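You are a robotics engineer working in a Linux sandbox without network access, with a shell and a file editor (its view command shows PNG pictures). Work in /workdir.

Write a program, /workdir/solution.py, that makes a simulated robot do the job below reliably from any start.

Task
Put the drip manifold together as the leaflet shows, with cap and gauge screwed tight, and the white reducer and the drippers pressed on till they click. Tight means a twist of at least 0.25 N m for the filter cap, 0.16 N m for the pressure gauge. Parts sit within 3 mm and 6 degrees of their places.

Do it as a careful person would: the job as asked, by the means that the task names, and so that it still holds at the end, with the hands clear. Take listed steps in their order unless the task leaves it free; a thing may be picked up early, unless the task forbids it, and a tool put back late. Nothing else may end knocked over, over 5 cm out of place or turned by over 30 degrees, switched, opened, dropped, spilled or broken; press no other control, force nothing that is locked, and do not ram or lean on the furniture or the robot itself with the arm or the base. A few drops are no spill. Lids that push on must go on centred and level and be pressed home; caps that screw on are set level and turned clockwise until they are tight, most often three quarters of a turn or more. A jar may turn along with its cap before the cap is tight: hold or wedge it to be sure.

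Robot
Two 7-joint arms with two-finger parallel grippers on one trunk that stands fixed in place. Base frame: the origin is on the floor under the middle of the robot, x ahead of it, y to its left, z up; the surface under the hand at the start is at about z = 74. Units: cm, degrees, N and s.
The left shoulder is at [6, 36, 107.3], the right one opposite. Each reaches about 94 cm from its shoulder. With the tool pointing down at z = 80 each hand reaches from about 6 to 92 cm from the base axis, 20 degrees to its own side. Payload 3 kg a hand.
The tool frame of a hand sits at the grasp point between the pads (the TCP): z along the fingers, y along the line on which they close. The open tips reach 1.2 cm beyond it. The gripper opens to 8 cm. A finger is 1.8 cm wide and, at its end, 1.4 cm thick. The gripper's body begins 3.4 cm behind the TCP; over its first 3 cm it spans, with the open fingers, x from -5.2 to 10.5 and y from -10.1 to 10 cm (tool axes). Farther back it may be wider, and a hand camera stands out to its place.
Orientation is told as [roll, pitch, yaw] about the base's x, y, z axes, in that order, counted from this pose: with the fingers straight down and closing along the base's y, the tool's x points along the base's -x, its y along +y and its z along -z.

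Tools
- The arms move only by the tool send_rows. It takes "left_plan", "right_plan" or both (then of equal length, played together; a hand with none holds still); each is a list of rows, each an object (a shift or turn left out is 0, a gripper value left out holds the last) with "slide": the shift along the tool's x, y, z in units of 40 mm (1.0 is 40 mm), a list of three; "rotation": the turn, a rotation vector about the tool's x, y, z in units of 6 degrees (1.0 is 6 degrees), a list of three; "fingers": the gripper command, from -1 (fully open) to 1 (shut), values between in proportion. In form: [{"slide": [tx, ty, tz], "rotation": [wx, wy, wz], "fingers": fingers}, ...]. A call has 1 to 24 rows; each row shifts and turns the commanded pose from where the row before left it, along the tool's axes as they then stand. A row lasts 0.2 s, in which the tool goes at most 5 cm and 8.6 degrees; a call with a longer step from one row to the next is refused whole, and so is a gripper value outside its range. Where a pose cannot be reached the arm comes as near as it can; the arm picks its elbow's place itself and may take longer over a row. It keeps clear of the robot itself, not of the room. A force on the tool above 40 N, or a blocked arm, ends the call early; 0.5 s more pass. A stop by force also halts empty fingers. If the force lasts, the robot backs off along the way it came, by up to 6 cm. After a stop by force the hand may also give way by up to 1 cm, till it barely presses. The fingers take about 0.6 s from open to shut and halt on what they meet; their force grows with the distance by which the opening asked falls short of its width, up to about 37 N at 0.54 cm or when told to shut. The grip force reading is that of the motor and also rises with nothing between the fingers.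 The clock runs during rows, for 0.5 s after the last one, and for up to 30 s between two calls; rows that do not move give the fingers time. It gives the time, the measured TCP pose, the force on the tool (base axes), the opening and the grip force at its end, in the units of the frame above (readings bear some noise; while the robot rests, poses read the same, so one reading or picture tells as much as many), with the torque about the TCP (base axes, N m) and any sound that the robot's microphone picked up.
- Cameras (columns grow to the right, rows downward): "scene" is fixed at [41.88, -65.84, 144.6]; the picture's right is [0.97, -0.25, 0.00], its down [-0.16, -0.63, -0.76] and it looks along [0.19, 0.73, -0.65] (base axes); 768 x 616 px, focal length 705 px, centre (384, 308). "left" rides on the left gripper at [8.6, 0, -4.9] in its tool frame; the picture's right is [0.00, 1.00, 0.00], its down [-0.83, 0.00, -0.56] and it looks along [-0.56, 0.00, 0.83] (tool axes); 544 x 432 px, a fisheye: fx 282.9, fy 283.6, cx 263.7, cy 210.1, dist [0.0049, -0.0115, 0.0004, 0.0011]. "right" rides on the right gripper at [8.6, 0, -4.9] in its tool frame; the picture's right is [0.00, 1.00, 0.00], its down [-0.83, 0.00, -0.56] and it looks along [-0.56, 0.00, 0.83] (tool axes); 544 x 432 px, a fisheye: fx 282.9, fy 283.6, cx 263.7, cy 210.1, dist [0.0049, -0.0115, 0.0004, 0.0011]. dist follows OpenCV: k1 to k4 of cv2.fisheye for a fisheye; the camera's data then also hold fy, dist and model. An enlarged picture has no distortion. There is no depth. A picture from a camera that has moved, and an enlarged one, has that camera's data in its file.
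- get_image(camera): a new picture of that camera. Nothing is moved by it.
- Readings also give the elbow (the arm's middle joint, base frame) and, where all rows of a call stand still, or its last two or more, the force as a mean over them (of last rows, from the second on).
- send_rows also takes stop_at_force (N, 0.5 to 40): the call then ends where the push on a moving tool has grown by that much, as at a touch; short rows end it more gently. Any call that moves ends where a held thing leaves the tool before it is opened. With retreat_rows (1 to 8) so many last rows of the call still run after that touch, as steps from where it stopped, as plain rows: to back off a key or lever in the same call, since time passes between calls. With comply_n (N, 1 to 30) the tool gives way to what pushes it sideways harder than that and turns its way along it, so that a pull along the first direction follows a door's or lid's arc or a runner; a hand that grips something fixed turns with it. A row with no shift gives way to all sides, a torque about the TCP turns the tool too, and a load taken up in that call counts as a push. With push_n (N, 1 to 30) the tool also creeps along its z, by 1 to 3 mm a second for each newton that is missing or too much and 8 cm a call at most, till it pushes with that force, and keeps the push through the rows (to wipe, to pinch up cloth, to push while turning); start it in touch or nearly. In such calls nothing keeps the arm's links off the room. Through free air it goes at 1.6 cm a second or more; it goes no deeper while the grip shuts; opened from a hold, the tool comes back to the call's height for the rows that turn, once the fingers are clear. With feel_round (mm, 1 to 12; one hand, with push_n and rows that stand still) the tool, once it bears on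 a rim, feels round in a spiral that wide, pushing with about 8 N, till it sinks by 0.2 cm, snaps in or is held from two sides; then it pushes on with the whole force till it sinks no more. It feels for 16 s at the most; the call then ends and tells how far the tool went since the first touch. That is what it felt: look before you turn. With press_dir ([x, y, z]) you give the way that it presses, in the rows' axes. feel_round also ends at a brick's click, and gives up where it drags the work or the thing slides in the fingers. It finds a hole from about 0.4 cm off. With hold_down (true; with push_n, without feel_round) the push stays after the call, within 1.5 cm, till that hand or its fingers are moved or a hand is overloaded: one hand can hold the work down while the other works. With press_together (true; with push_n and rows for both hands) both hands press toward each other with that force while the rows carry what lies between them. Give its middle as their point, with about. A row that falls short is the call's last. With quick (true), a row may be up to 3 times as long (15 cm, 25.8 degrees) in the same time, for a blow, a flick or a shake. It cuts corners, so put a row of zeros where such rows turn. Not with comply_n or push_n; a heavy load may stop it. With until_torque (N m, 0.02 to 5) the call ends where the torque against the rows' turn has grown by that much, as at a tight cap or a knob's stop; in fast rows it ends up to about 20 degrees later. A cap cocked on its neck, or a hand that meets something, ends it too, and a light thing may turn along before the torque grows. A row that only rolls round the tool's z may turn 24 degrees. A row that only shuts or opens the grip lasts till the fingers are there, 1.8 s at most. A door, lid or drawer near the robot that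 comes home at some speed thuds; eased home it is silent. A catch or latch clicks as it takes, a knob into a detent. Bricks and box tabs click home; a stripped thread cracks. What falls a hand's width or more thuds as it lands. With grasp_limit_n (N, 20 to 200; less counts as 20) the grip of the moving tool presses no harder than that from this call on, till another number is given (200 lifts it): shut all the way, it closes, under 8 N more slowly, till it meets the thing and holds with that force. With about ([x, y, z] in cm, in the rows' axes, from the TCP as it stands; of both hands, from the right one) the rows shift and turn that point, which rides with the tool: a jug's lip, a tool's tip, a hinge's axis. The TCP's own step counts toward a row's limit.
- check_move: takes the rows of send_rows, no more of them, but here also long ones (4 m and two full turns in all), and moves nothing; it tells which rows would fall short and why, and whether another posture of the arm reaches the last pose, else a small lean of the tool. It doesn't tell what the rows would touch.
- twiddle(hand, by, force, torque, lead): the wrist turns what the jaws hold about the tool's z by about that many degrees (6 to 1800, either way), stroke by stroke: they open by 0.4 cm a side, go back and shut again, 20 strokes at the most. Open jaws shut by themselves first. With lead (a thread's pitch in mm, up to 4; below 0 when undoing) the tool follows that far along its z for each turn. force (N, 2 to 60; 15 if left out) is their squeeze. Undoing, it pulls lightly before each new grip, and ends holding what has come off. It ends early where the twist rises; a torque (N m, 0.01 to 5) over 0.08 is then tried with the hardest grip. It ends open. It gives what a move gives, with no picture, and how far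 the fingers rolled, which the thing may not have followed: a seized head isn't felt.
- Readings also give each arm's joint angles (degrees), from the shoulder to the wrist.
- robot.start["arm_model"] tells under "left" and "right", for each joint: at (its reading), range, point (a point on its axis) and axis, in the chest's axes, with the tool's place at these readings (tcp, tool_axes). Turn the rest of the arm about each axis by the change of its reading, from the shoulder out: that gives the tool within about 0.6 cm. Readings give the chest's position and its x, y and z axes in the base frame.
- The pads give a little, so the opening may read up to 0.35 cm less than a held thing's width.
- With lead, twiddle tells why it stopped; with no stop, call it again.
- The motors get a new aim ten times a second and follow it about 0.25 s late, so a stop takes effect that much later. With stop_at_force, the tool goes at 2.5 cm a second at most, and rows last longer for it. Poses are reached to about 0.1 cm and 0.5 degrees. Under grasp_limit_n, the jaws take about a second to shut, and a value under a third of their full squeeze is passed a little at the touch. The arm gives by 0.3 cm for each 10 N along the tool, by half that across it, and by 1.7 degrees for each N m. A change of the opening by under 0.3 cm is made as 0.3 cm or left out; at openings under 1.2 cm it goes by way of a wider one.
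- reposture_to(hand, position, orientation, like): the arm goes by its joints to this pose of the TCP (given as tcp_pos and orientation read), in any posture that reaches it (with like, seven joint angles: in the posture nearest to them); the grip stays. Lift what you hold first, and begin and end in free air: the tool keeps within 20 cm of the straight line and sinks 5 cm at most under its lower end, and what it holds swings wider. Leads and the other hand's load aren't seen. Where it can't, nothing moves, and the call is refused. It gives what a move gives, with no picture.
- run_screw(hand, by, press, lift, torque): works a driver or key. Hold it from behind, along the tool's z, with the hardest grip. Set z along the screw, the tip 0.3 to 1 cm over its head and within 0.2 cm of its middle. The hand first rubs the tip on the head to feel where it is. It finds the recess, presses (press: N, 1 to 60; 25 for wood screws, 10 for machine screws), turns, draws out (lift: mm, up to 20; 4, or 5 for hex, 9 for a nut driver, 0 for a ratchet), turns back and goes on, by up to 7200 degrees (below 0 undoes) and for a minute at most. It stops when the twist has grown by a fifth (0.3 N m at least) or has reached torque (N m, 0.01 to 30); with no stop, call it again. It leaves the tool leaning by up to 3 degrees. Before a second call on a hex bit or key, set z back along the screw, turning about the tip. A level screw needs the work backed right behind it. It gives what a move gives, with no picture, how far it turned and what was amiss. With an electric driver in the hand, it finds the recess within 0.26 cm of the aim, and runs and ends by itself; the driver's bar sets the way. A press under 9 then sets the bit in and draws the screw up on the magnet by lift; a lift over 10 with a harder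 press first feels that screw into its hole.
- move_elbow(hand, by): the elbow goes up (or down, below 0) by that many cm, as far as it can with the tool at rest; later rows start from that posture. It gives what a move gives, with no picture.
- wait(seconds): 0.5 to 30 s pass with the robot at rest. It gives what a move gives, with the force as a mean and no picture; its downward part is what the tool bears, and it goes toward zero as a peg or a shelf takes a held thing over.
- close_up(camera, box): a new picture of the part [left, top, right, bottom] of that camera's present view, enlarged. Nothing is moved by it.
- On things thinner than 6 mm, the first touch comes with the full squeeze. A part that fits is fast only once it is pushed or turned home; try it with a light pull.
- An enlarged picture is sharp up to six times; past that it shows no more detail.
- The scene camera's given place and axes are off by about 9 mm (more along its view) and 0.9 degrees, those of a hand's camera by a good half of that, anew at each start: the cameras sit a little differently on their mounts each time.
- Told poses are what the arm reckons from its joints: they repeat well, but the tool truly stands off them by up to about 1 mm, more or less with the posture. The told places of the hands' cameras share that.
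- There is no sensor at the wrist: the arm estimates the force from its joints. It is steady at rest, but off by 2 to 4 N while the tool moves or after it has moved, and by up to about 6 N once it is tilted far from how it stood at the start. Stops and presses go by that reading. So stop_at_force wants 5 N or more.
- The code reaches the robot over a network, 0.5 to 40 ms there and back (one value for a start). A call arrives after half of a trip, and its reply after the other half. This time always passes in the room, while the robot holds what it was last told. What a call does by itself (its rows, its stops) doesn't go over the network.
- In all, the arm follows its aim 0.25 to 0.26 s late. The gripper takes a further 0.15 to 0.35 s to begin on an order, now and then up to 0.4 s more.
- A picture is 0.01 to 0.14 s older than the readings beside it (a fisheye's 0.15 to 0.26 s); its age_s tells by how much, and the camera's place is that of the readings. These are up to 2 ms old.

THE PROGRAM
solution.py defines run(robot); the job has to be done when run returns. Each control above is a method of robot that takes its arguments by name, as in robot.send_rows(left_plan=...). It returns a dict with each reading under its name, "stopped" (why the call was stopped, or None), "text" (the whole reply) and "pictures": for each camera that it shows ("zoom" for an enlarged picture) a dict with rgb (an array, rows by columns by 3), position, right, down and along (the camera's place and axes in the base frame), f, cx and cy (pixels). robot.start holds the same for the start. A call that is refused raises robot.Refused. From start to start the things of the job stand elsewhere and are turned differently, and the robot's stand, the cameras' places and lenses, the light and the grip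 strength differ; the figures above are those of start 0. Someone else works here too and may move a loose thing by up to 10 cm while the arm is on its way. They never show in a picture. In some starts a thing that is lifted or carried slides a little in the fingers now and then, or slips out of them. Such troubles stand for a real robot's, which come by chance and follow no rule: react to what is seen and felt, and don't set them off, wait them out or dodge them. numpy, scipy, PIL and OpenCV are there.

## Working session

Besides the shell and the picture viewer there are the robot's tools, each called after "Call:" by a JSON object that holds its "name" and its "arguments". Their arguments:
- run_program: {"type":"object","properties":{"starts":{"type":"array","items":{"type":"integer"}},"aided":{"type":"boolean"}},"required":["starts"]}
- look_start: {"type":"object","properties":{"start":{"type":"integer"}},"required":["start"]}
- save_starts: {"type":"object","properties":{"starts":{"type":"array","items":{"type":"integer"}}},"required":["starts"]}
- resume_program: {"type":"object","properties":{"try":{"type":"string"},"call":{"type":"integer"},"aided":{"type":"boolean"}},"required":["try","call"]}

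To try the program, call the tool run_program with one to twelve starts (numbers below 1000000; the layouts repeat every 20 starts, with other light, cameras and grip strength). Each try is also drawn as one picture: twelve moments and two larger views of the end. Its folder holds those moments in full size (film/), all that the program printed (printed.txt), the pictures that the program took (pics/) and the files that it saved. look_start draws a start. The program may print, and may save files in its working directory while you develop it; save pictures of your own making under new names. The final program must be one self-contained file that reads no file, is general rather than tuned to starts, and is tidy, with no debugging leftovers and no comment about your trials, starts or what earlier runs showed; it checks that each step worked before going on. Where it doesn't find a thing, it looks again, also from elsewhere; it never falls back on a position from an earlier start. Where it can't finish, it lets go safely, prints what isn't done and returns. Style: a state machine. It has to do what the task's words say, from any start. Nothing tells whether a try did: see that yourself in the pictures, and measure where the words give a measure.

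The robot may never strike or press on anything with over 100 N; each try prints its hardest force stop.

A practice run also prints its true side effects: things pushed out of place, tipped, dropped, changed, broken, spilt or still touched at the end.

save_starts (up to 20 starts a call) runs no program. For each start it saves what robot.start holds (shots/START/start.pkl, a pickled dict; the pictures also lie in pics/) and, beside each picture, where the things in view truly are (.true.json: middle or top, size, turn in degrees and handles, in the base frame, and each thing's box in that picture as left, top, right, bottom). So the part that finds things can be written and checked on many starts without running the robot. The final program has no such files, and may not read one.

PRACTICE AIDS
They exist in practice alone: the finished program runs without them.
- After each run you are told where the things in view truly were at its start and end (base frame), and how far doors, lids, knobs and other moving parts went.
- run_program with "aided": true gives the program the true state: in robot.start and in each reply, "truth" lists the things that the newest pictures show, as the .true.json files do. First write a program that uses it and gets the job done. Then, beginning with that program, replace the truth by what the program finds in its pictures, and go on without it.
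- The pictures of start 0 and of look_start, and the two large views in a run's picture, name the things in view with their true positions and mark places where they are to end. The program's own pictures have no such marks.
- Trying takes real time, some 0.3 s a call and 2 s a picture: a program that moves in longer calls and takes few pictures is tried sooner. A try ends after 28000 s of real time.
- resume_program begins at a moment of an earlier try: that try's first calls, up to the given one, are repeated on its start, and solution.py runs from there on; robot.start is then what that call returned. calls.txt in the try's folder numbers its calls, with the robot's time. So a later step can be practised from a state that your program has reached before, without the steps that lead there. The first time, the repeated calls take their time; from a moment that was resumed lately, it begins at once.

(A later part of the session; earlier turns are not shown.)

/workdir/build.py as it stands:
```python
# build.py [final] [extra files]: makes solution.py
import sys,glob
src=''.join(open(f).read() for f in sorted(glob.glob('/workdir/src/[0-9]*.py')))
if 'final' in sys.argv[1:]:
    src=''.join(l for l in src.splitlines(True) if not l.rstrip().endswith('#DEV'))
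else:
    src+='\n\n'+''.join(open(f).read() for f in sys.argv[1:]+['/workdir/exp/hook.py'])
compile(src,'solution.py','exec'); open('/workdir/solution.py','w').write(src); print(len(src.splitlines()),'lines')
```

```bash
cd /workdir && cat show.py; cat exp/q1.py; cat mkq.py; grep -n 'pic' runs/026_start110/log.txt | sed -n 28,50p
```

```text
from dev import *
# show.py run out cols size idx... : montage of the recorded pictures
run,out,cols,size=sys.argv[1],sys.argv[2],int(sys.argv[3]),int(sys.argv[4])
S=shots(run); idx=[]
for a in sys.argv[5:]:
    if '-' in a[1:]: lo,hi=a.split('-'); idx+=range(int(lo),min(int(hi)+1,len(S)))
    else: idx.append(int(a)%len(S))
ims=[]
for i in idx or range(len(S)):
    im=cv2.imdecode(S[i]['png'],1); k=size/max(im.shape[:2]); im=cv2.resize(im,None,fx=k,fy=k,interpolation=cv2.INTER_AREA)
    c=np.zeros((size,size,3),np.uint8); c[:im.shape[0],:im.shape[1]]=im[:size,:size]
    cv2.putText(c,f"{i} {S[i]['cam'][0]} {S[i]['who'][1]}",(3,14),0,0.45,(255,0,255),1); ims.append(c)
mont(ims,out,cols,1); print(len(S))
def profile(job):
    rig,hand,step=job.rig,job.hand,job.step
    yaw=hand.yaw(hand.pose)
    if yaw<job.seat.yaws[-1]+45: job.grip_anew(job.seat.yaws[0]); yaw=hand.yaw(hand.pose)
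    z=job.height(hand); rig.wait(1.0); log('PROFILE',step.kind.name,0,hand)
    for a in (1,2,3,4,6,8,11,14,18,24,32,40):
        p=seat_pose(hand,step,hand.held,yaw-a,z); rig.send({hand:[p]*4},free=False); log('PROFILE',a,'%.1f'%(yaw-hand.yaw(hand.pose)),hand)
    rig.wait(1.0); log('PROFILE rest',hand)
def move_one(job,near):
    part=min(job.bench.loose,key=lambda p:np.linalg.norm(p.frame.p[:2]-near))
    job.early=[part.frame.p]
    drive(job,State.CHOOSE,(State.SET_DOWN,)); drive(job,State.SET_DOWN,(State.CHOOSE,))
def hardest(job,kind):
    m=job.bench.manifold; return max(job.bench.of_kind(kind),key=lambda p:p.frame.p[0]).frame.p[:2]
def drop(job,kind,tilt,z):
    job.steps=[s for s in STEPS if s.kind is kind]; job.early=[]; job.progress=Progress()
    drive(job,State.CHOOSE,(State.BRING,State.HAND_OVER,State.SET_DOWN))
    h=job.hand; job.travel(h,Frame((42,30,z),aim(0,tilt))); job.rig.release(h,8.0); job.rig.wait(3)
    job.bench.fallen.add(kind); job.park(h)
    drive(job,State.SURVEY,(State.CHOOSE,))
    for y in (-30,30):
        job.travel(h,facing(np.array((44,30,75.0)),y,10,28)); job.rig.look(h)
def run(robot):
    job=Job(robot); s=preload(job); job.early=[]
    S=lambda *kinds:[next(x for x in STEPS if x.kind is k) for k in kinds]
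    if s==0:
        Job.tightened=profile; job.steps=S(GAUGE,CAP); drive(job,State.CHOOSE)
    if s==5:
        job.steps=list(STEPS); job.early=None; job.choose(); job.early=[]
        drive(job,State.LOOK,(State.SET_DOWN,)); drive(job,State.SET_DOWN,(State.CHOOSE,))
        Job.tightened=profile; job.steps=S(GAUGE); job.progress=Progress(); drive(job,State.CHOOSE)
    if s==15:
        job.steps=list(STEPS); move_one(job,hardest(job,GREEN)); move_one(job,hardest(job,YELLOW))
        job.steps=S(REDUCER,GREEN); job.progress=Progress(); drive(job,State.CHOOSE)
    if s==6:
        drop(job,GAUGE,50,90); drop(job,FILTER,30,88); drop(job,CAP,60,90); job.finish()
# mkq.py exp_file: dev build that begins at CHOOSE, with saved calibration and survey (starts 0-19 only)
import sys,pickle,subprocess
cal={}
for s in range(20):
    run='007_start%d'%s if s<10 else '008_start%d'%s
    C=pickle.load(open(f'/workdir/runs/{run}/calib.pkl','rb')); st=pickle.load(open(f'/workdir/shots/{s}/start.pkl','rb'))
    sl,lo=pickle.load(open(f'/workdir/v/bench{s}.pkl','rb'))
    cal[round(st['pictures']['scene']['f'],2),round(st['pictures']['scene']['position'][0],1)]=(s,{n:[x.tolist() for x in v] for n,v in C.items()},[(n,p.tolist(),R.tolist()) for n,p,R in sl],[(n,p.tolist(),R.tolist()) for n,p,R in lo])
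open('v/cal.py','w').write('CAL=%r\n'%cal+'''
def preload(job):
    p=job.rig.robot.start['pictures']['scene']; s,C,sl,lo=CAL[round(p['f'],2),round(p['position'][0],1)]
    for h in job.rig.hands:
        a=C[h.name]; h.mount=Frame(a[0],a[1]); h.manifold=Frame(a[2],a[3]); h.gain=np.array(a[4])
    K={k.name:k for k in (RED,GREEN,YELLOW,FILTER,SEAL,CAP,GAUGE,REDUCER,RACK,STAND,LEAFLET)}; b=job.bench
    b.manifold=job.rig.left.manifold; b.slabs={K[n]:Frame(p,R) for n,p,R in sl}; b.loose=[Part(K[n],Frame(p,R)) for n,p,R in lo]
    job.views=[]; job.move_both({h:h.park for h in job.rig.hands})
    return s
def drive(job,state,until=(State.DONE,)):
    while state not in until and state is not State.DONE:
        try:
            log('==',state.name,job.step.kind.name if job.steps else '')
            state=getattr(job,state.name.lower())()
        except job.troubles as trouble:
            print("trouble in %s: %s"%(state.name,trouble)); job.progress.setbacks+=1; state=State.RECOVER
        if job.progress.setbacks>5 and state is not State.DONE: state=State.FINISH
    return state
''')
subprocess.run(['python3','build.py','v/cal.py',sys.argv[1]])
111:   [pic 27 left look<look<run]
113:   [pic 28 left zoom<sharpen<look]
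118:   [pic 29 left zoom<sharpen<pick]
132:   [pic 30 left look<look<run]
135:   [pic 31 left zoom<sharpen<look]
140:   [pic 32 left zoom<sharpen<pick]
154:   [pic 33 left look<look<run]
157:   [pic 34 left zoom<sharpen<look]
162:   [pic 35 left zoom<sharpen<pick]
178:   [pic 36 left look<look<run]
184:   [pic 37 left zoom<sharpen<look]
190:   [pic 38 left zoom<sharpen<pick]
198:   [pic 39 left zoom<see_load<bring]
208:   [pic 40 left zoom<check<run]
214:   [pic 41 left look<look<run]
216:   [pic 42 left zoom<sharpen<look]
221:   [pic 43 left zoom<sharpen<pick]
229:   [pic 44 left zoom<see_load<bring]
256:   [pic 45 left zoom<check<run]
262:   [pic 46 left look<look<run]
266:   [pic 47 left zoom<sharpen<look]
271:   [pic 48 left zoom<sharpen<pick]
279:   [pic 49 left zoom<see_load<bring]
```

```bash
cd /workdir && python3 show.py 026_start110 v/a.png 3 480 27 28 29 31 32 38
```

```text
118
```

View /workdir/v/a.png

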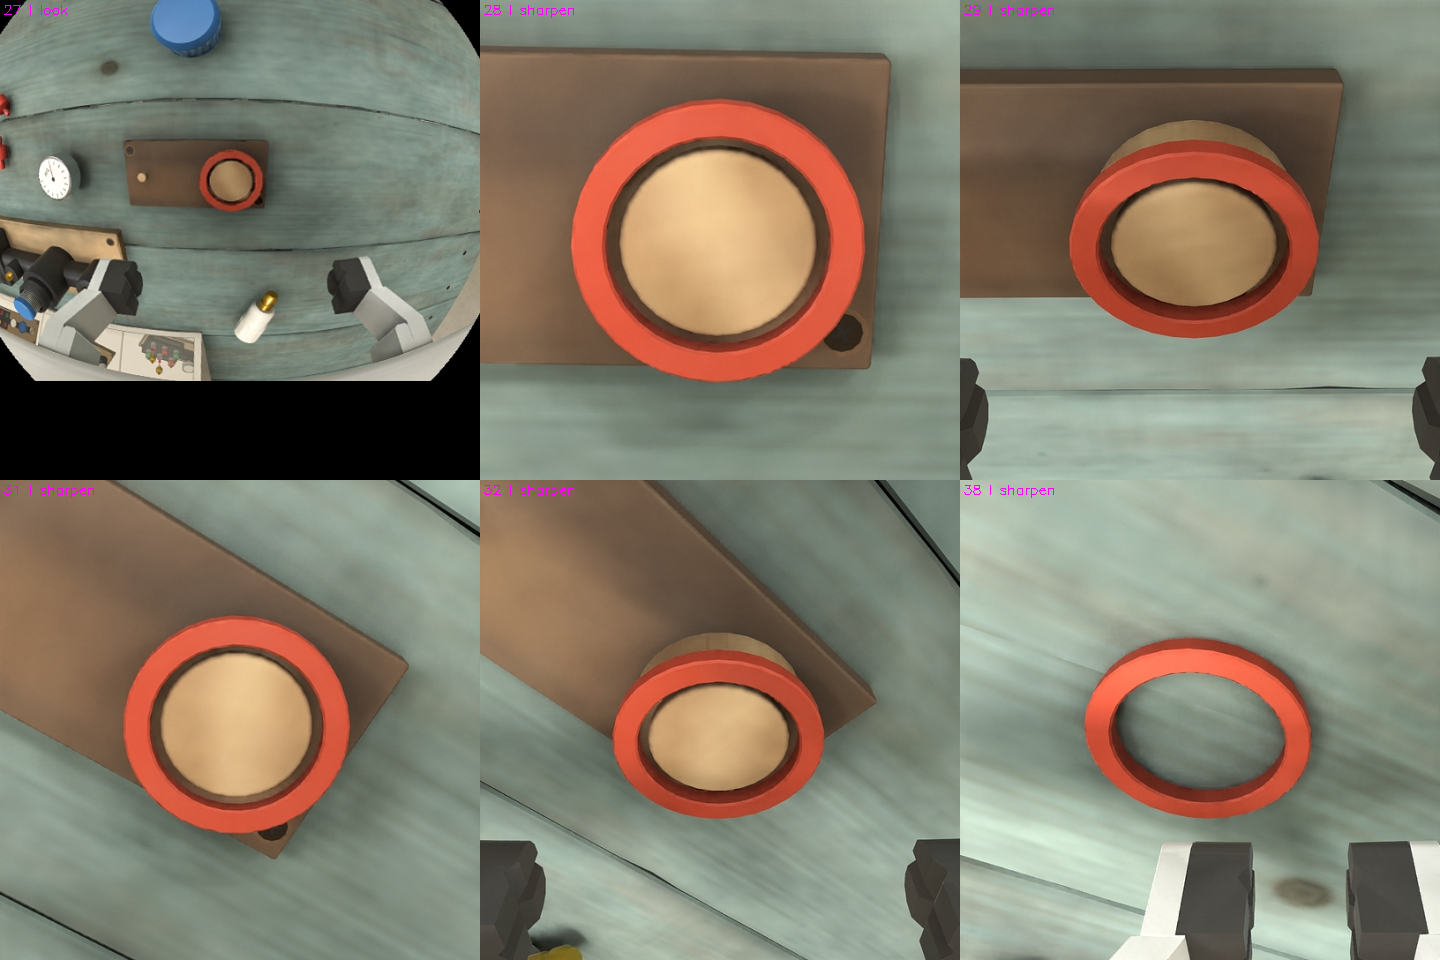

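```bash
cd /workdir && sed 's/ J\[[^]]*\]//' runs/026_start105/log.txt | awk '$1>673 && $1<1010 || (/\[pic/ && f) || (/HEARD/ && f) {print; f=1} $1+0>=1010{f=0}' | grep -v 'found' | cut -c1-170 | head -220
```

```text
 673.2 twists [0.39 0.3  0.18 0.32] 0.3 R [78.87  0.93 81.9 ] y73 t-16 F[-0.3 -0.5  1.9] M[-0.09  0.24  0.06] w4.12
 673.2 PRINT the gauge resists with 0.30 N m
 675.3 grip 5.0 R [78.87  0.93 81.9 ] y73 t-16 F[-0.1 -0.3  1.8] M[-0.09  0.21 -0.01] w5.03
 675.3 == CHECK gauge
 677.5 move R [78.89  0.98 85.9 ] y73 t-16 F[-1.6 -0.7  1. ] M[ 0.1  -0.12  0.03] w5.03  
   [pic 64 right zoom<check<run]
 677.5 check 0.98 [-0.06  0.06  0.  ] lean 1.0
 677.5 == CHOOSE reducer
 677.5 chosen reducer SET_DOWN left c6.1 [80.24 19.7  75.91] y-55 t-1 l0 w4.99 span3.40 
 677.5 == LOOK reducer
 694.2 move R [ 63.06 -50.    97.95] y0 t-0 F[ 0.1  1.3 -0.8] M[-0.22 -0.01 -0.01] w8.00  
 699.7 move L [81.58 18.12 87.42] y-133 t15 F[-0.9 -1.2 -0.4] M[ 0.18 -0.05 -0.02] w7.97  
   [pic 65 left look<look<run]
   [pic 66 left zoom<sharpen<look]
 699.7 sharpen 0.85 [-0.   -0.03 -0.01] turn 1.0 [81.82 18.66 75.41] [-0.92  0.37 -0.09]
 699.7 planned reducer SET_DOWN left c7.0 [80.09 19.85 75.86] y-55 t-1 l0 w5.00 span3.40 
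 699.7 == PICK reducer
 704.4 move L [80.05 19.88 79.37] y-55 t-1 F[ 0.2 -0.6  1.6] M[ 0.08  0.15 -0.02] w4.97  
   [pic 67 left zoom<sharpen<pick]
 704.4 sharpen 0.79 [ 0.19 -0.04  0.13] turn 3.8 [82.01 18.62 75.54] [-0.92  0.4  -0.03]
 705.7 move L [80.26 19.85 78.75] y-57 t-0 F[-0.6 -0.7  0.5] M[0.1  0.04 0.08] w4.97  
 708.2 feel L [80.27 19.79 75.81] y-57 t-0 F[ 0.1 -0.2  1.1] M[0.02 0.07 0.05] w4.97 short 0.09 
 709.7 grip 0.0 L [80.43 20.1  75.88] y-56 t-0 F[1.4 4.2 1.6] M[ 0.21 -0.01  0.3 ] w3.08
 711.1 move L [80.31 19.83 78.3 ] y-57 t-1 F[ 0.6 -0.1 -0.1] M[-0.04  0.09 -0.1 ] w1.00 stopped in row 4 (left hand): the held thing left the tool; the commanded pose is 
 712.2 move L [80.3  19.82 79.35] y-57 t-1 F[ 0.3 -0.9 -1.9] M[ 0.08  0.1  -0.07] w0.00  
 712.2 PRINT trouble in PICK: the reducer slipped out of the fingers
 712.2 == RECOVER reducer
 713.0 grip 0.0 L [80.3  19.82 79.34] y-57 t-1 F[ 0.4 -1.  -1.9] M[ 0.09  0.12 -0.07] w0.00
 718.3 move L [62.96 49.88 98.14] y0 t0 F[-0.5 -0.2 -1.9] M[ 0.07 -0.15 -0.01] w7.97  OFF 0.19 0.4
 718.3 == SURVEY reducer
   [pic 68 left look<survey<run]
   [pic 69 right look<survey<run]
   [pic 70 left look<survey<run]
   [pic 71 right look<survey<run]
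   [pic 72 left look<survey<run]
   [pic 73 right look<survey<run]
 730.1 == MAP reducer
 730.1 == CHOOSE reducer
 730.1 chosen reducer SET_DOWN left c5.8 [82.37 20.06 75.98] y-46 t-18 l-0 w4.65 span3.21 
 730.1 == LOOK reducer
 754.8 move L [83.23 18.84 87.43] y-132 t15 F[-1.2  0.6 -1.1] M[-0.08 -0.15 -0.14] w7.97  
   [pic 74 left look<look<run]
   [pic 75 left zoom<sharpen<look]
 754.8 sharpen 0.87 [-0.04  0.   -0.01] turn 2.3 [83.37 19.34 75.43] [-0.91  0.41 -0.1 ]
 754.8 planned reducer SET_DOWN left c6.4 [83.39 19.33 75.44] y-114 t0 l0 w8.00 span7.24 
 754.8 == PICK reducer
 758.4 move L [83.4  19.41 78.96] y-114 t0 F[ 0.2 -0.2  0.8] M[-0.07  0.05 -0.07] w7.97  
   [pic 76 left zoom<sharpen<pick]
 758.4 sharpen 0.73 [ 0.07 -0.06  0.08] turn 2.0 [83.44 19.28 75.51] [-0.91  0.4  -0.07]
 759.6 move L [83.42 19.26 78.37] y-114 t0 F[0.3 0.1 0.2] M[ 0.01  0.03 -0.04] w7.97  
 762.2 feel L [83.42 19.27 75.46] y-114 t0 F[-1.5 -0.1  0.2] M[-0.01 -0.08 -0.04] w7.97 short 0.04 
 763.5 grip 0.0 L [83.45 19.27 75.44] y-114 t0 F[ 0.3 -0.6 -0.3] M[ 0.08  0.13 -0.01] w7.05
 765.6 move L [83.47 19.28 78.92] y-114 t0 F[ 0.5  0.4 -3. ] M[ 0.04  0.11 -0.01] w7.05  
 765.6 == SET_DOWN reducer
 770.9 move L [50.07  5.98 77.02] y-60 t-0 F[ 0.4  0.6 -0.5] M[-0.07  0.03  0.  ] w7.05  
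 773.4 feel L [50.01  5.97 75.44] y-60 t-0 F[0.2 0.5 1.1] M[ 0.    0.02 -0.02] w7.05 short 0.03 stopped in row 9 (left hand): the force on the tool changed by as much
 775.1 grip 8.0 L [50.01  5.97 75.45] y-60 t-0 F[-0.9  0.   1.6] M[ 0.05 -0.09 -0.02] w8.00
 777.2 move L [50.04  6.   79.93] y-60 t0 F[-0.5 -0.2 -1.2] M[ 0.06 -0.01 -0.05] w8.00  
 777.2 == CHOOSE reducer
 777.2 chosen reducer HAND_OVER right c1.0 [52.07  7.17 75.62] y-150 t0 l0 w5.20 span3.20 seat left t0 c0.1 n1
 777.2 == LOOK reducer
 781.4 move L [63.04 50.01 97.92] y-0 t0 F[ 0.  -1.1 -0.1] M[0.17 0.01 0.02] w8.00  
 788.2 move R [49.37  6.1  87.47] y164 t15 F[-1.1 -0.7  0.5] M[ 0.11 -0.18  0.13] w8.00  OFF 0.18 0.3
   [pic 77 right look<look<run]
   [pic 78 right zoom<sharpen<look]
 788.2 sharpen 0.78 [0.11 0.03 0.07] turn 4.2 [49.65  6.01 75.43] [-0.87 -0.49 -0.  ]
 788.2 planned reducer HAND_OVER right c0.7 [51.75  7.19 75.44] y-151 t0 l0 w5.20 span3.20 seat left t0 c0.1 n1
 788.2 == PICK reducer
 792.1 move R [51.82  7.16 78.97] y-150 t0 F[0.2 0.3 1.5] M[-0.19  0.14 -0.01] w5.20  
   [pic 79 right zoom<sharpen<pick]
 792.1 sharpen 0.84 [ 0.01  0.05 -0.1 ] turn 4.6 [49.66  6.06 75.33] [-0.87 -0.48 -0.08]
 793.4 move R [51.78  7.24 78.38] y-151 t0 F[-0.9  1.   1.2] M[-0.03 -0.14  0.05] w5.20  
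 795.9 feel R [51.81  7.21 75.43] y-151 t0 F[-0.4 -0.2  0.9] M[-0.06 -0.11 -0.06] w5.20 short 0.05 
 797.7 grip 0.0 R [51.81  7.2  75.44] y-151 t0 F[-0.4 -0.2  1. ] M[-0.07 -0.12 -0.03] w3.12
 799.1 move R [51.75  7.24 78.79] y-151 t0 F[ 0.4  0.2 -0.2] M[ 0.05  0.   -0.11] w2.65 stopped in row 6 (right hand): the held thing left the tool; the commanded pose is
 799.1 == HAND_OVER reducer
 804.4 move R [48.   -0.03 80.99] y90 t-47 F[-0.2 -1.   2.6] M[-0.39  0.22  0.06] w0.00  
 804.4 PRINT trouble in HAND_OVER: the reducer slipped out of the fingers
 804.4 == RECOVER reducer
 805.2 grip 0.0 R [48.   -0.03 80.99] y90 t-47 F[-0.2 -1.1  2.7] M[-0.39  0.23  0.08] w0.00
 811.5 move R [ 62.76 -50.09  98.03] y-0 t0 F[0.  1.7 0.2] M[-0.25 -0.02  0.02] w8.00  OFF 0.26 0.4
 811.5 == SURVEY reducer
   [pic 80 left look<survey<run]
   [pic 81 right look<survey<run]
   [pic 82 left look<survey<run]
   [pic 83 right look<survey<run]
   [pic 84 left look<survey<run]
   [pic 85 right look<survey<run]
 823.3 == MAP reducer
 823.3 == CHOOSE reducer
 823.3 chosen reducer HAND_OVER right c0.8 [52.14  7.17 75.64] y-151 t0 l0 w5.20 span3.20 seat left t0 c0.1 n1
 823.3 == LOOK reducer
 840.4 move R [49.62  6.13 87.49] y164 t15 F[1.  1.  0.4] M[-0.04  0.04 -0.13] w8.00  
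   [pic 86 right look<look<run]
   [pic 87 right zoom<sharpen<look]
 840.4 sharpen 0.79 [0.1  0.04 0.05] turn 4.4 [49.82  6.14 75.42] [-0.87 -0.49  0.  ]
 840.4 planned reducer HAND_OVER right c0.8 [51.91  7.32 75.41] y-151 t0 l0 w5.20 span3.20 seat left t0 c0.1 n1
 840.4 == PICK reducer
 844.3 move R [51.92  7.38 78.96] y-150 t0 F[-0.5  0.   0.8] M[ 0.    0.02 -0.01] w5.25  
   [pic 88 right zoom<sharpen<pick]
 844.3 sharpen 0.85 [-0.01  0.03 -0.08] turn 4.6 [49.81  6.17 75.34] [-0.87 -0.48 -0.08]
 845.5 move R [51.91  7.38 78.34] y-151 t0 F[-0.7  0.8  1.4] M[-0.13  0.01  0.04] w5.25  
 848.0 feel R [51.87  7.39 75.35] y-151 t0 F[-0.1  1.2  1.3] M[-0.19 -0.06 -0.07] w5.25 short 0.09 
 850.0 grip 0.0 R [51.87  7.38 75.35] y-151 t0 F[0.  1.2 1.3] M[-0.19 -0.04 -0.08] w3.10
 852.1 move R [51.88  7.38 78.85] y-151 t0 F[-0.6  0.  -0.5] M[-0.09 -0.09  0.  ] w3.10  
 852.1 == HAND_OVER reducer
 857.5 move R [47.99 -0.02 80.96] y90 t-47 F[ 0.5 -0.7  2. ] M[-0.36  0.25  0.04] w3.10  
   [pic 89 right zoom<see_load<hand_over]
 857.5   in hand fits [np.float64(0.88), np.float64(0.18), np.float64(0.33), np.float64(0.49), np.float64(0.13)]
 857.5 in hand 0.91 [-0.08  0.03 -0.04] turn 1.5 [-2.46  0.03 -0.03] [-1.    0.01  0.05]
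 862.2 move L [47.94  9.   89.7 ] y-90 t-47 F[-1.4  2.5 -0.3] M[-0.09 -0.06  0.18] w4.20  
 863.5 move L [47.89  6.48 87.31] y-90 t-47 F[-0.7  2.   1.1] M[0.01 0.07 0.14] w4.20  
   [pic 90 left zoom<hand_over<run]
 863.5 by taker 0.68 [ 0.36 -0.09  0.24] turn 0.5
 865.8 move L [48.31  3.67 85.09] y-90 t-47 F[-1.5  2.   1.2] M[ 0.07 -0.07  0.19] w4.20  
 868.1 feel L [48.25  1.97 83.39] y-90 t-46 F[-1.3  2.1  1.1] M[ 0.04 -0.11  0.09] w4.20 short 0.09 
 869.6 grip 0.0 L [48.29  1.98 83.4 ] y-90 t-46 F[-1.2  1.7  1. ] M[ 0.01 -0.14  0.13] w2.75
 870.8 grip 5.3 R [47.99 -0.01 80.97] y90 t-47 F[-0.2 -0.6  1.6] M[-0.41  0.2   0.02] w5.30
 873.1 move R [47.96 -5.86 86.44] y90 t-47 F[0.7 0.6 1.2] M[-0.41  0.25  0.07] w5.30  
 877.6 move R [ 62.83 -50.12  97.93] y-0 t0 F[-0.3  0.9 -0.6] M[-0.16 -0.01 -0.09] w8.00  OFF 0.22 0.2
 880.1 untwist R [ 62.98 -49.99  98.01] y0 t0 F[ 0.  0. -1.] M[-0.06 -0.12 -0.11] w8.00
 880.1 == BRING reducer
 883.7 move L [78.93 13.16 86.5 ] y-53 t0 F[ 0.6 -0.5  0.5] M[0.02 0.05 0.02] w2.75  
   [pic 91 left zoom<see_load<bring]
 883.7   in hand fits [np.float64(0.74), np.float64(0.58), np.float64(0.75), np.float64(0.65)]
 883.7 in hand 0.77 [-0.12 -0.    0.17] turn 0.7 [-0.12 -0.    0.78] [-0.01  0.   -1.  ]
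 885.2 move L [78.92 13.18 85.84] y-52 t-0 F[-0.1 -0.6  0.6] M[ 0.04 -0.05  0.04] w2.75  
 887.9 feel L [78.98 13.14 83.36] y-52 t-0 F[ 0.2 -0.8  1.8] M[0.03 0.1  0.05] w2.75 short 0.28 stopped in row 11 (left hand): the force on the tool changed by as muc
 888.9 feel L [78.96 13.15 83.35] y-52 t-1 F[ 0.9 -1.6  5.1] M[0.08 0.04 0.03] w2.75 short 0.26 
 888.9 bears at 0.03
 888.9 == PRESS reducer
 890.1 grip 0.0 L [78.95 13.15 83.35] y-52 t-1 F[ 0.9 -1.5  5.3] M[0.08 0.03 0.06] w2.70
 891.0 press 0.7 height -0.02 L [78.98 13.16 83.3 ] y-52 t-1 F[-3.8  0.4 15.8] M[0.05 0.11 0.02] w2.70 
   HEARD snap at 891.7
 891.7 press 0.9 height -0.09 L [79.03 13.11 83.23] y-53 t-1 F[-0.5 -1.4 18.6] M[ 0.17  0.37 -0.11] w2.70 
 894.3 grip 3.6 L [79.03 13.11 83.23] y-53 t-1 F[ 0.3 -0.9  1.4] M[ 0.15  0.09 -0.05] w3.60
 894.3 == CHECK reducer
 896.7 move L [78.99 13.19 88.73] y-53 t-1 F[-0.8  0.7 -1.4] M[ 0.01 -0.04 -0.1 ] w3.60  
   [pic 92 left zoom<check<run]
 896.7 check 0.81 [0.   0.02 0.  ] lean 2.7
 896.7 == CHOOSE red dripper
 896.7 chosen red dripper HAND_OVER left c7.1 [ 50.04 -16.3   75.34] y-8 t0 l0 w2.78 span0.78 seat right t-8 c5.7 n1
 896.7 == LOOK red dripper
 900.7 move L [ 52.2  -16.71  86.9 ] y-19 t15 F[ 0.5 -1.   0.3] M[0.2  0.2  0.11] w8.00  
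   [pic 93 left look<look<run]
   [pic 94 left zoom<sharpen<look]
 900.7 sharpen 1.00 [-0.03  0.02  0.03] turn 0.7 [ 51.96 -16.39  74.99] [-0.99  0.12  0.01]
 900.7 planned red dripper HAND_OVER left c7.1 [ 53.67 -16.6   75.34] y173 t0 l0 w2.78 span0.78 seat right t-8 c5.7 n1
 900.7 == PICK red dripper
 908.1 move L [ 53.76 -16.6   78.81] y173 t0 F[ 0.  -1.1 -0.2] M[0.14 0.07 0.01] w2.75  
   [pic 95 left zoom<sharpen<pick]
 908.1 sharpen 1.00 [-0.11  0.06 -0.01] turn 0.2 [ 51.85 -16.33  74.98] [-0.99  0.12  0.01]
 909.3 move L [ 53.61 -16.55  78.22] y173 t-0 F[ 1.1  0.3 -0.1] M[0.06 0.19 0.04] w2.75  
 911.9 feel L [ 53.54 -16.53  75.36] y173 t0 F[0.2 0.  2.3] M[-0.04 -0.02  0.03] w2.75 short 0.03 
 913.6 grip 0.0 L [ 53.55 -16.54  75.37] y173 t0 F[ 0.2 -0.1  2.3] M[-0.01  0.    0.04] w0.65
 915.7 move L [ 53.59 -16.58  78.83] y173 t0 F[ 1.4 -0.3 -0.7] M[0.16 0.19 0.02] w0.65  
 915.7 == HAND_OVER red dripper
 920.5 move L [48.03  0.03 81.04] y-90 t-48 F[-0.3  1.4 -0.8] M[-0.02 -0.07  0.08] w0.65  
   [pic 96 left zoom<see_load<hand_over]
 920.5   in hand fits [np.float64(0.82), np.float64(0.92), np.float64(0.17), np.float64(0.83), np.float64(0.53)]
 920.5 in hand 0.92 [-0.65 -0.    0.69] turn 24.7 [-2.36 -0.    1.08] [-0.91 -0.    0.41]
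 925.6 move R [ 47.95 -10.66  84.56] y90 t-74 F[ 0.6 -1.9  2.9] M[-0.45  0.53  0.13] w3.50  
 926.9 move R [48.01 -7.25 83.59] y90 t-74 F[ 1.  -2.2  2.1] M[-0.32  0.65 -0.02] w3.50  
   [pic 97 right zoom<hand_over<run]
 926.9 by taker 0.23 [-0.28  0.08 -0.14] turn 1.9
   [pic 98 left zoom<see_load<hand_over]
 926.9   in hand fits [np.float64(1.0), np.float64(0.77), np.float64(1.0), np.float64(1.0), np.float64(0.16)]
 926.9 in hand 1.03 [ 0.01 -0.01 -0.01] turn 0.6 [-2.35 -0.01  1.07] [-0.92 -0.    0.4 ]
   [pic 99 right zoom<hand_over<run]
 926.9 by taker 0.22 [-0.28  0.09 -0.15] turn 1.8
   [pic 100 left zoom<see_load<hand_over]
 926.9   in hand fits [np.float64(1.0), np.float64(0.77), np.float64(1.0), np.float64(1.0), np.float64(0.8)]
 926.9 in hand 1.03 [-0. -0. -0.] turn 0.1 [-2.36 -0.01  1.07] [-0.92 -0.    0.4 ]
   [pic 101 right zoom<hand_over<run]
 926.9 by taker 0.24 [-0.29  0.09 -0.16] turn 1.8
   [pic 102 left zoom<see_load<hand_over]
 926.9   in hand fits [np.float64(1.0), np.float64(0.77), np.float64(1.0), np.float64(1.0), np.float64(0.79)]
 926.9 in hand 1.03 [-0.  0.  0.] turn 0.1 [-2.36 -0.01  1.08] [-0.92  0.    0.4 ]
 926.9 PRINT trouble in HAND_OVER: the red dripper doesn't show to the other hand
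 926.9 == RECOVER red dripper
 928.3 grip 0.0 L [48.03  0.04 81.04] y-90 t-48 F[-1.   0.6 -0.9] M[-0.04 -0.15  0.11] w0.65
 935.2 move R [ 63.12 -49.97  98.01] y-0 t-0 F[-0.1 -0.5 -0.1] M[-0.03  0.04 -0.07] w8.00  
 941.5 move L [63.   50.13 97.68] y-0 t-0 F[ 0.   0.6 -0.7] M[-0.09 -0.02  0.06] w0.65  OFF 0.35 0.2
 942.6 move L [63.01 49.99 98.03] y-0 t-0 F[-0.6 -0.2 -0.7] M[-0.02 -0.1  -0.04] w0.65  
 942.6 == HAND_OVER red dripper
 947.4 move L [48.06 -0.08 84.05] y-90 t-61 F[-1.   3.1 -0.2] M[-0.04 -0.17  0.15] w0.65  
   [pic 103 left zoom<see_load<hand_over]
 947.4   in hand fits [np.float64(0.71), np.float64(0.67), np.float64(0.71), np.float64(0.71), np.float64(0.64)]
 947.4 in hand 0.74 [-0.01 -0.   -0.01] turn 0.2 [-2.36 -0.01  1.07] [-0.92 -0.    0.4 ]
 952.3 move R [48.15 -9.74 89.78] y90 t-61 F[-0.2 -2.8  2.9] M[-0.4   0.33 -0.07] w3.52  
 953.6 move R [48.05 -6.61 88.13] y90 t-61 F[ 1.7 -2.   1.7] M[-0.23  0.53  0.35] w3.52  
   [pic 104 right zoom<hand_over<run]
 953.6 by taker 0.25 [-0.21  0.05 -0.2 ] turn 1.5
   [pic 105 left zoom<see_load<hand_over]
 953.6   in hand fits [np.float64(1.0), np.float64(0.69), np.float64(1.0), np.float64(1.0), np.float64(1.0)]
 953.6 in hand 1.03 [ 0.01 -0.   -0.  ] turn 0.3 [-2.36 -0.01  1.07] [-0.92  0.    0.4 ]
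   [pic 106 right zoom<hand_over<run]
 953.6 by taker 0.28 [-0.22  0.09 -0.25] turn 1.8
   [pic 107 left zoom<see_load<hand_over]
 953.6   in hand fits [np.float64(1.0), np.float64(0.72), np.float64(1.0), np.float64(1.0), np.float64(0.79)]
 953.6 in hand 1.03 [0. 0. 0.] turn 0.1 [-2.36 -0.01  1.07] [-0.92  0.    0.4 ]
   [pic 108 right zoom<hand_over<run]
 953.6 by taker 0.25 [-0.22  0.08 -0.23] turn 1.4
   [pic 109 left zoom<see_load<hand_over]
 953.6   in hand fits [np.float64(0.92), np.float64(0.69), np.float64(1.0), np.float64(1.0), np.float64(0.8)]
 953.6 in hand 1.00 [-1.27  0.    0.75] turn 18.2 [-3.63 -0.    1.82] [-1.   -0.    0.09]
 953.6 PRINT trouble in HAND_OVER: the red dripper doesn't show to the other hand
 953.6 == RECOVER red dripper
 955.0 grip 0.0 L [48.06 -0.06 84.05] y-90 t-61 F[-1.1  2.7 -1.1] M[-0.06 -0.12  0.13] w0.65
 961.9 move R [ 62.88 -50.01  98.05] y-0 t0 F[-0.9  1.  -0.5] M[-0.12 -0.03 -0.06] w7.97  
 968.4 move L [63.25 50.01 97.82] y-0 t0 F[-0.3 -0.3 -0.9] M[ 0.02 -0.09  0.01] w0.65  OFF 0.31 0.6
 969.5 move L [63.01 50.01 97.98] y0 t-0 F[ 1.2 -0.2 -1. ] M[ 0.04  0.07 -0.03] w0.65  
 969.5 == HAND_OVER red dripper
 974.1 move L [48.16 -0.02 81.94] y-90 t-52 F[-0.2  2.7 -0.4] M[-0.06  0.02  0.04] w0.65  OFF 0.17 0.4
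   [pic 110 left zoom<see_load<hand_over]
 974.1   in hand fits [np.float64(1.0), np.float64(0.53), np.float64(0.53), np.float64(0.15), np.float64(1.0)]
 974.1 in hand 1.03 [0.03 0.   0.01] turn 0.1 [-3.6   0.    1.84] [-1.   -0.    0.09]
 978.8 move R [ 48.23 -10.47  88.99] y90 t-51 F[ 0.8 -1.1  1.8] M[-0.16  0.24  0.12] w3.50  
 980.1 move R [48.18 -7.69 86.88] y90 t-51 F[ 0.7 -0.5  2.7] M[-0.53  0.31  0.12] w3.50  
   [pic 111 right zoom<hand_over<run]
```

```bash
cd /workdir && python3 show.py 026_start105 v/a.png 4 400 66 67 75 76 78 79 88 89 90 91 96 97 98 103 104 109
```

```text
174
```

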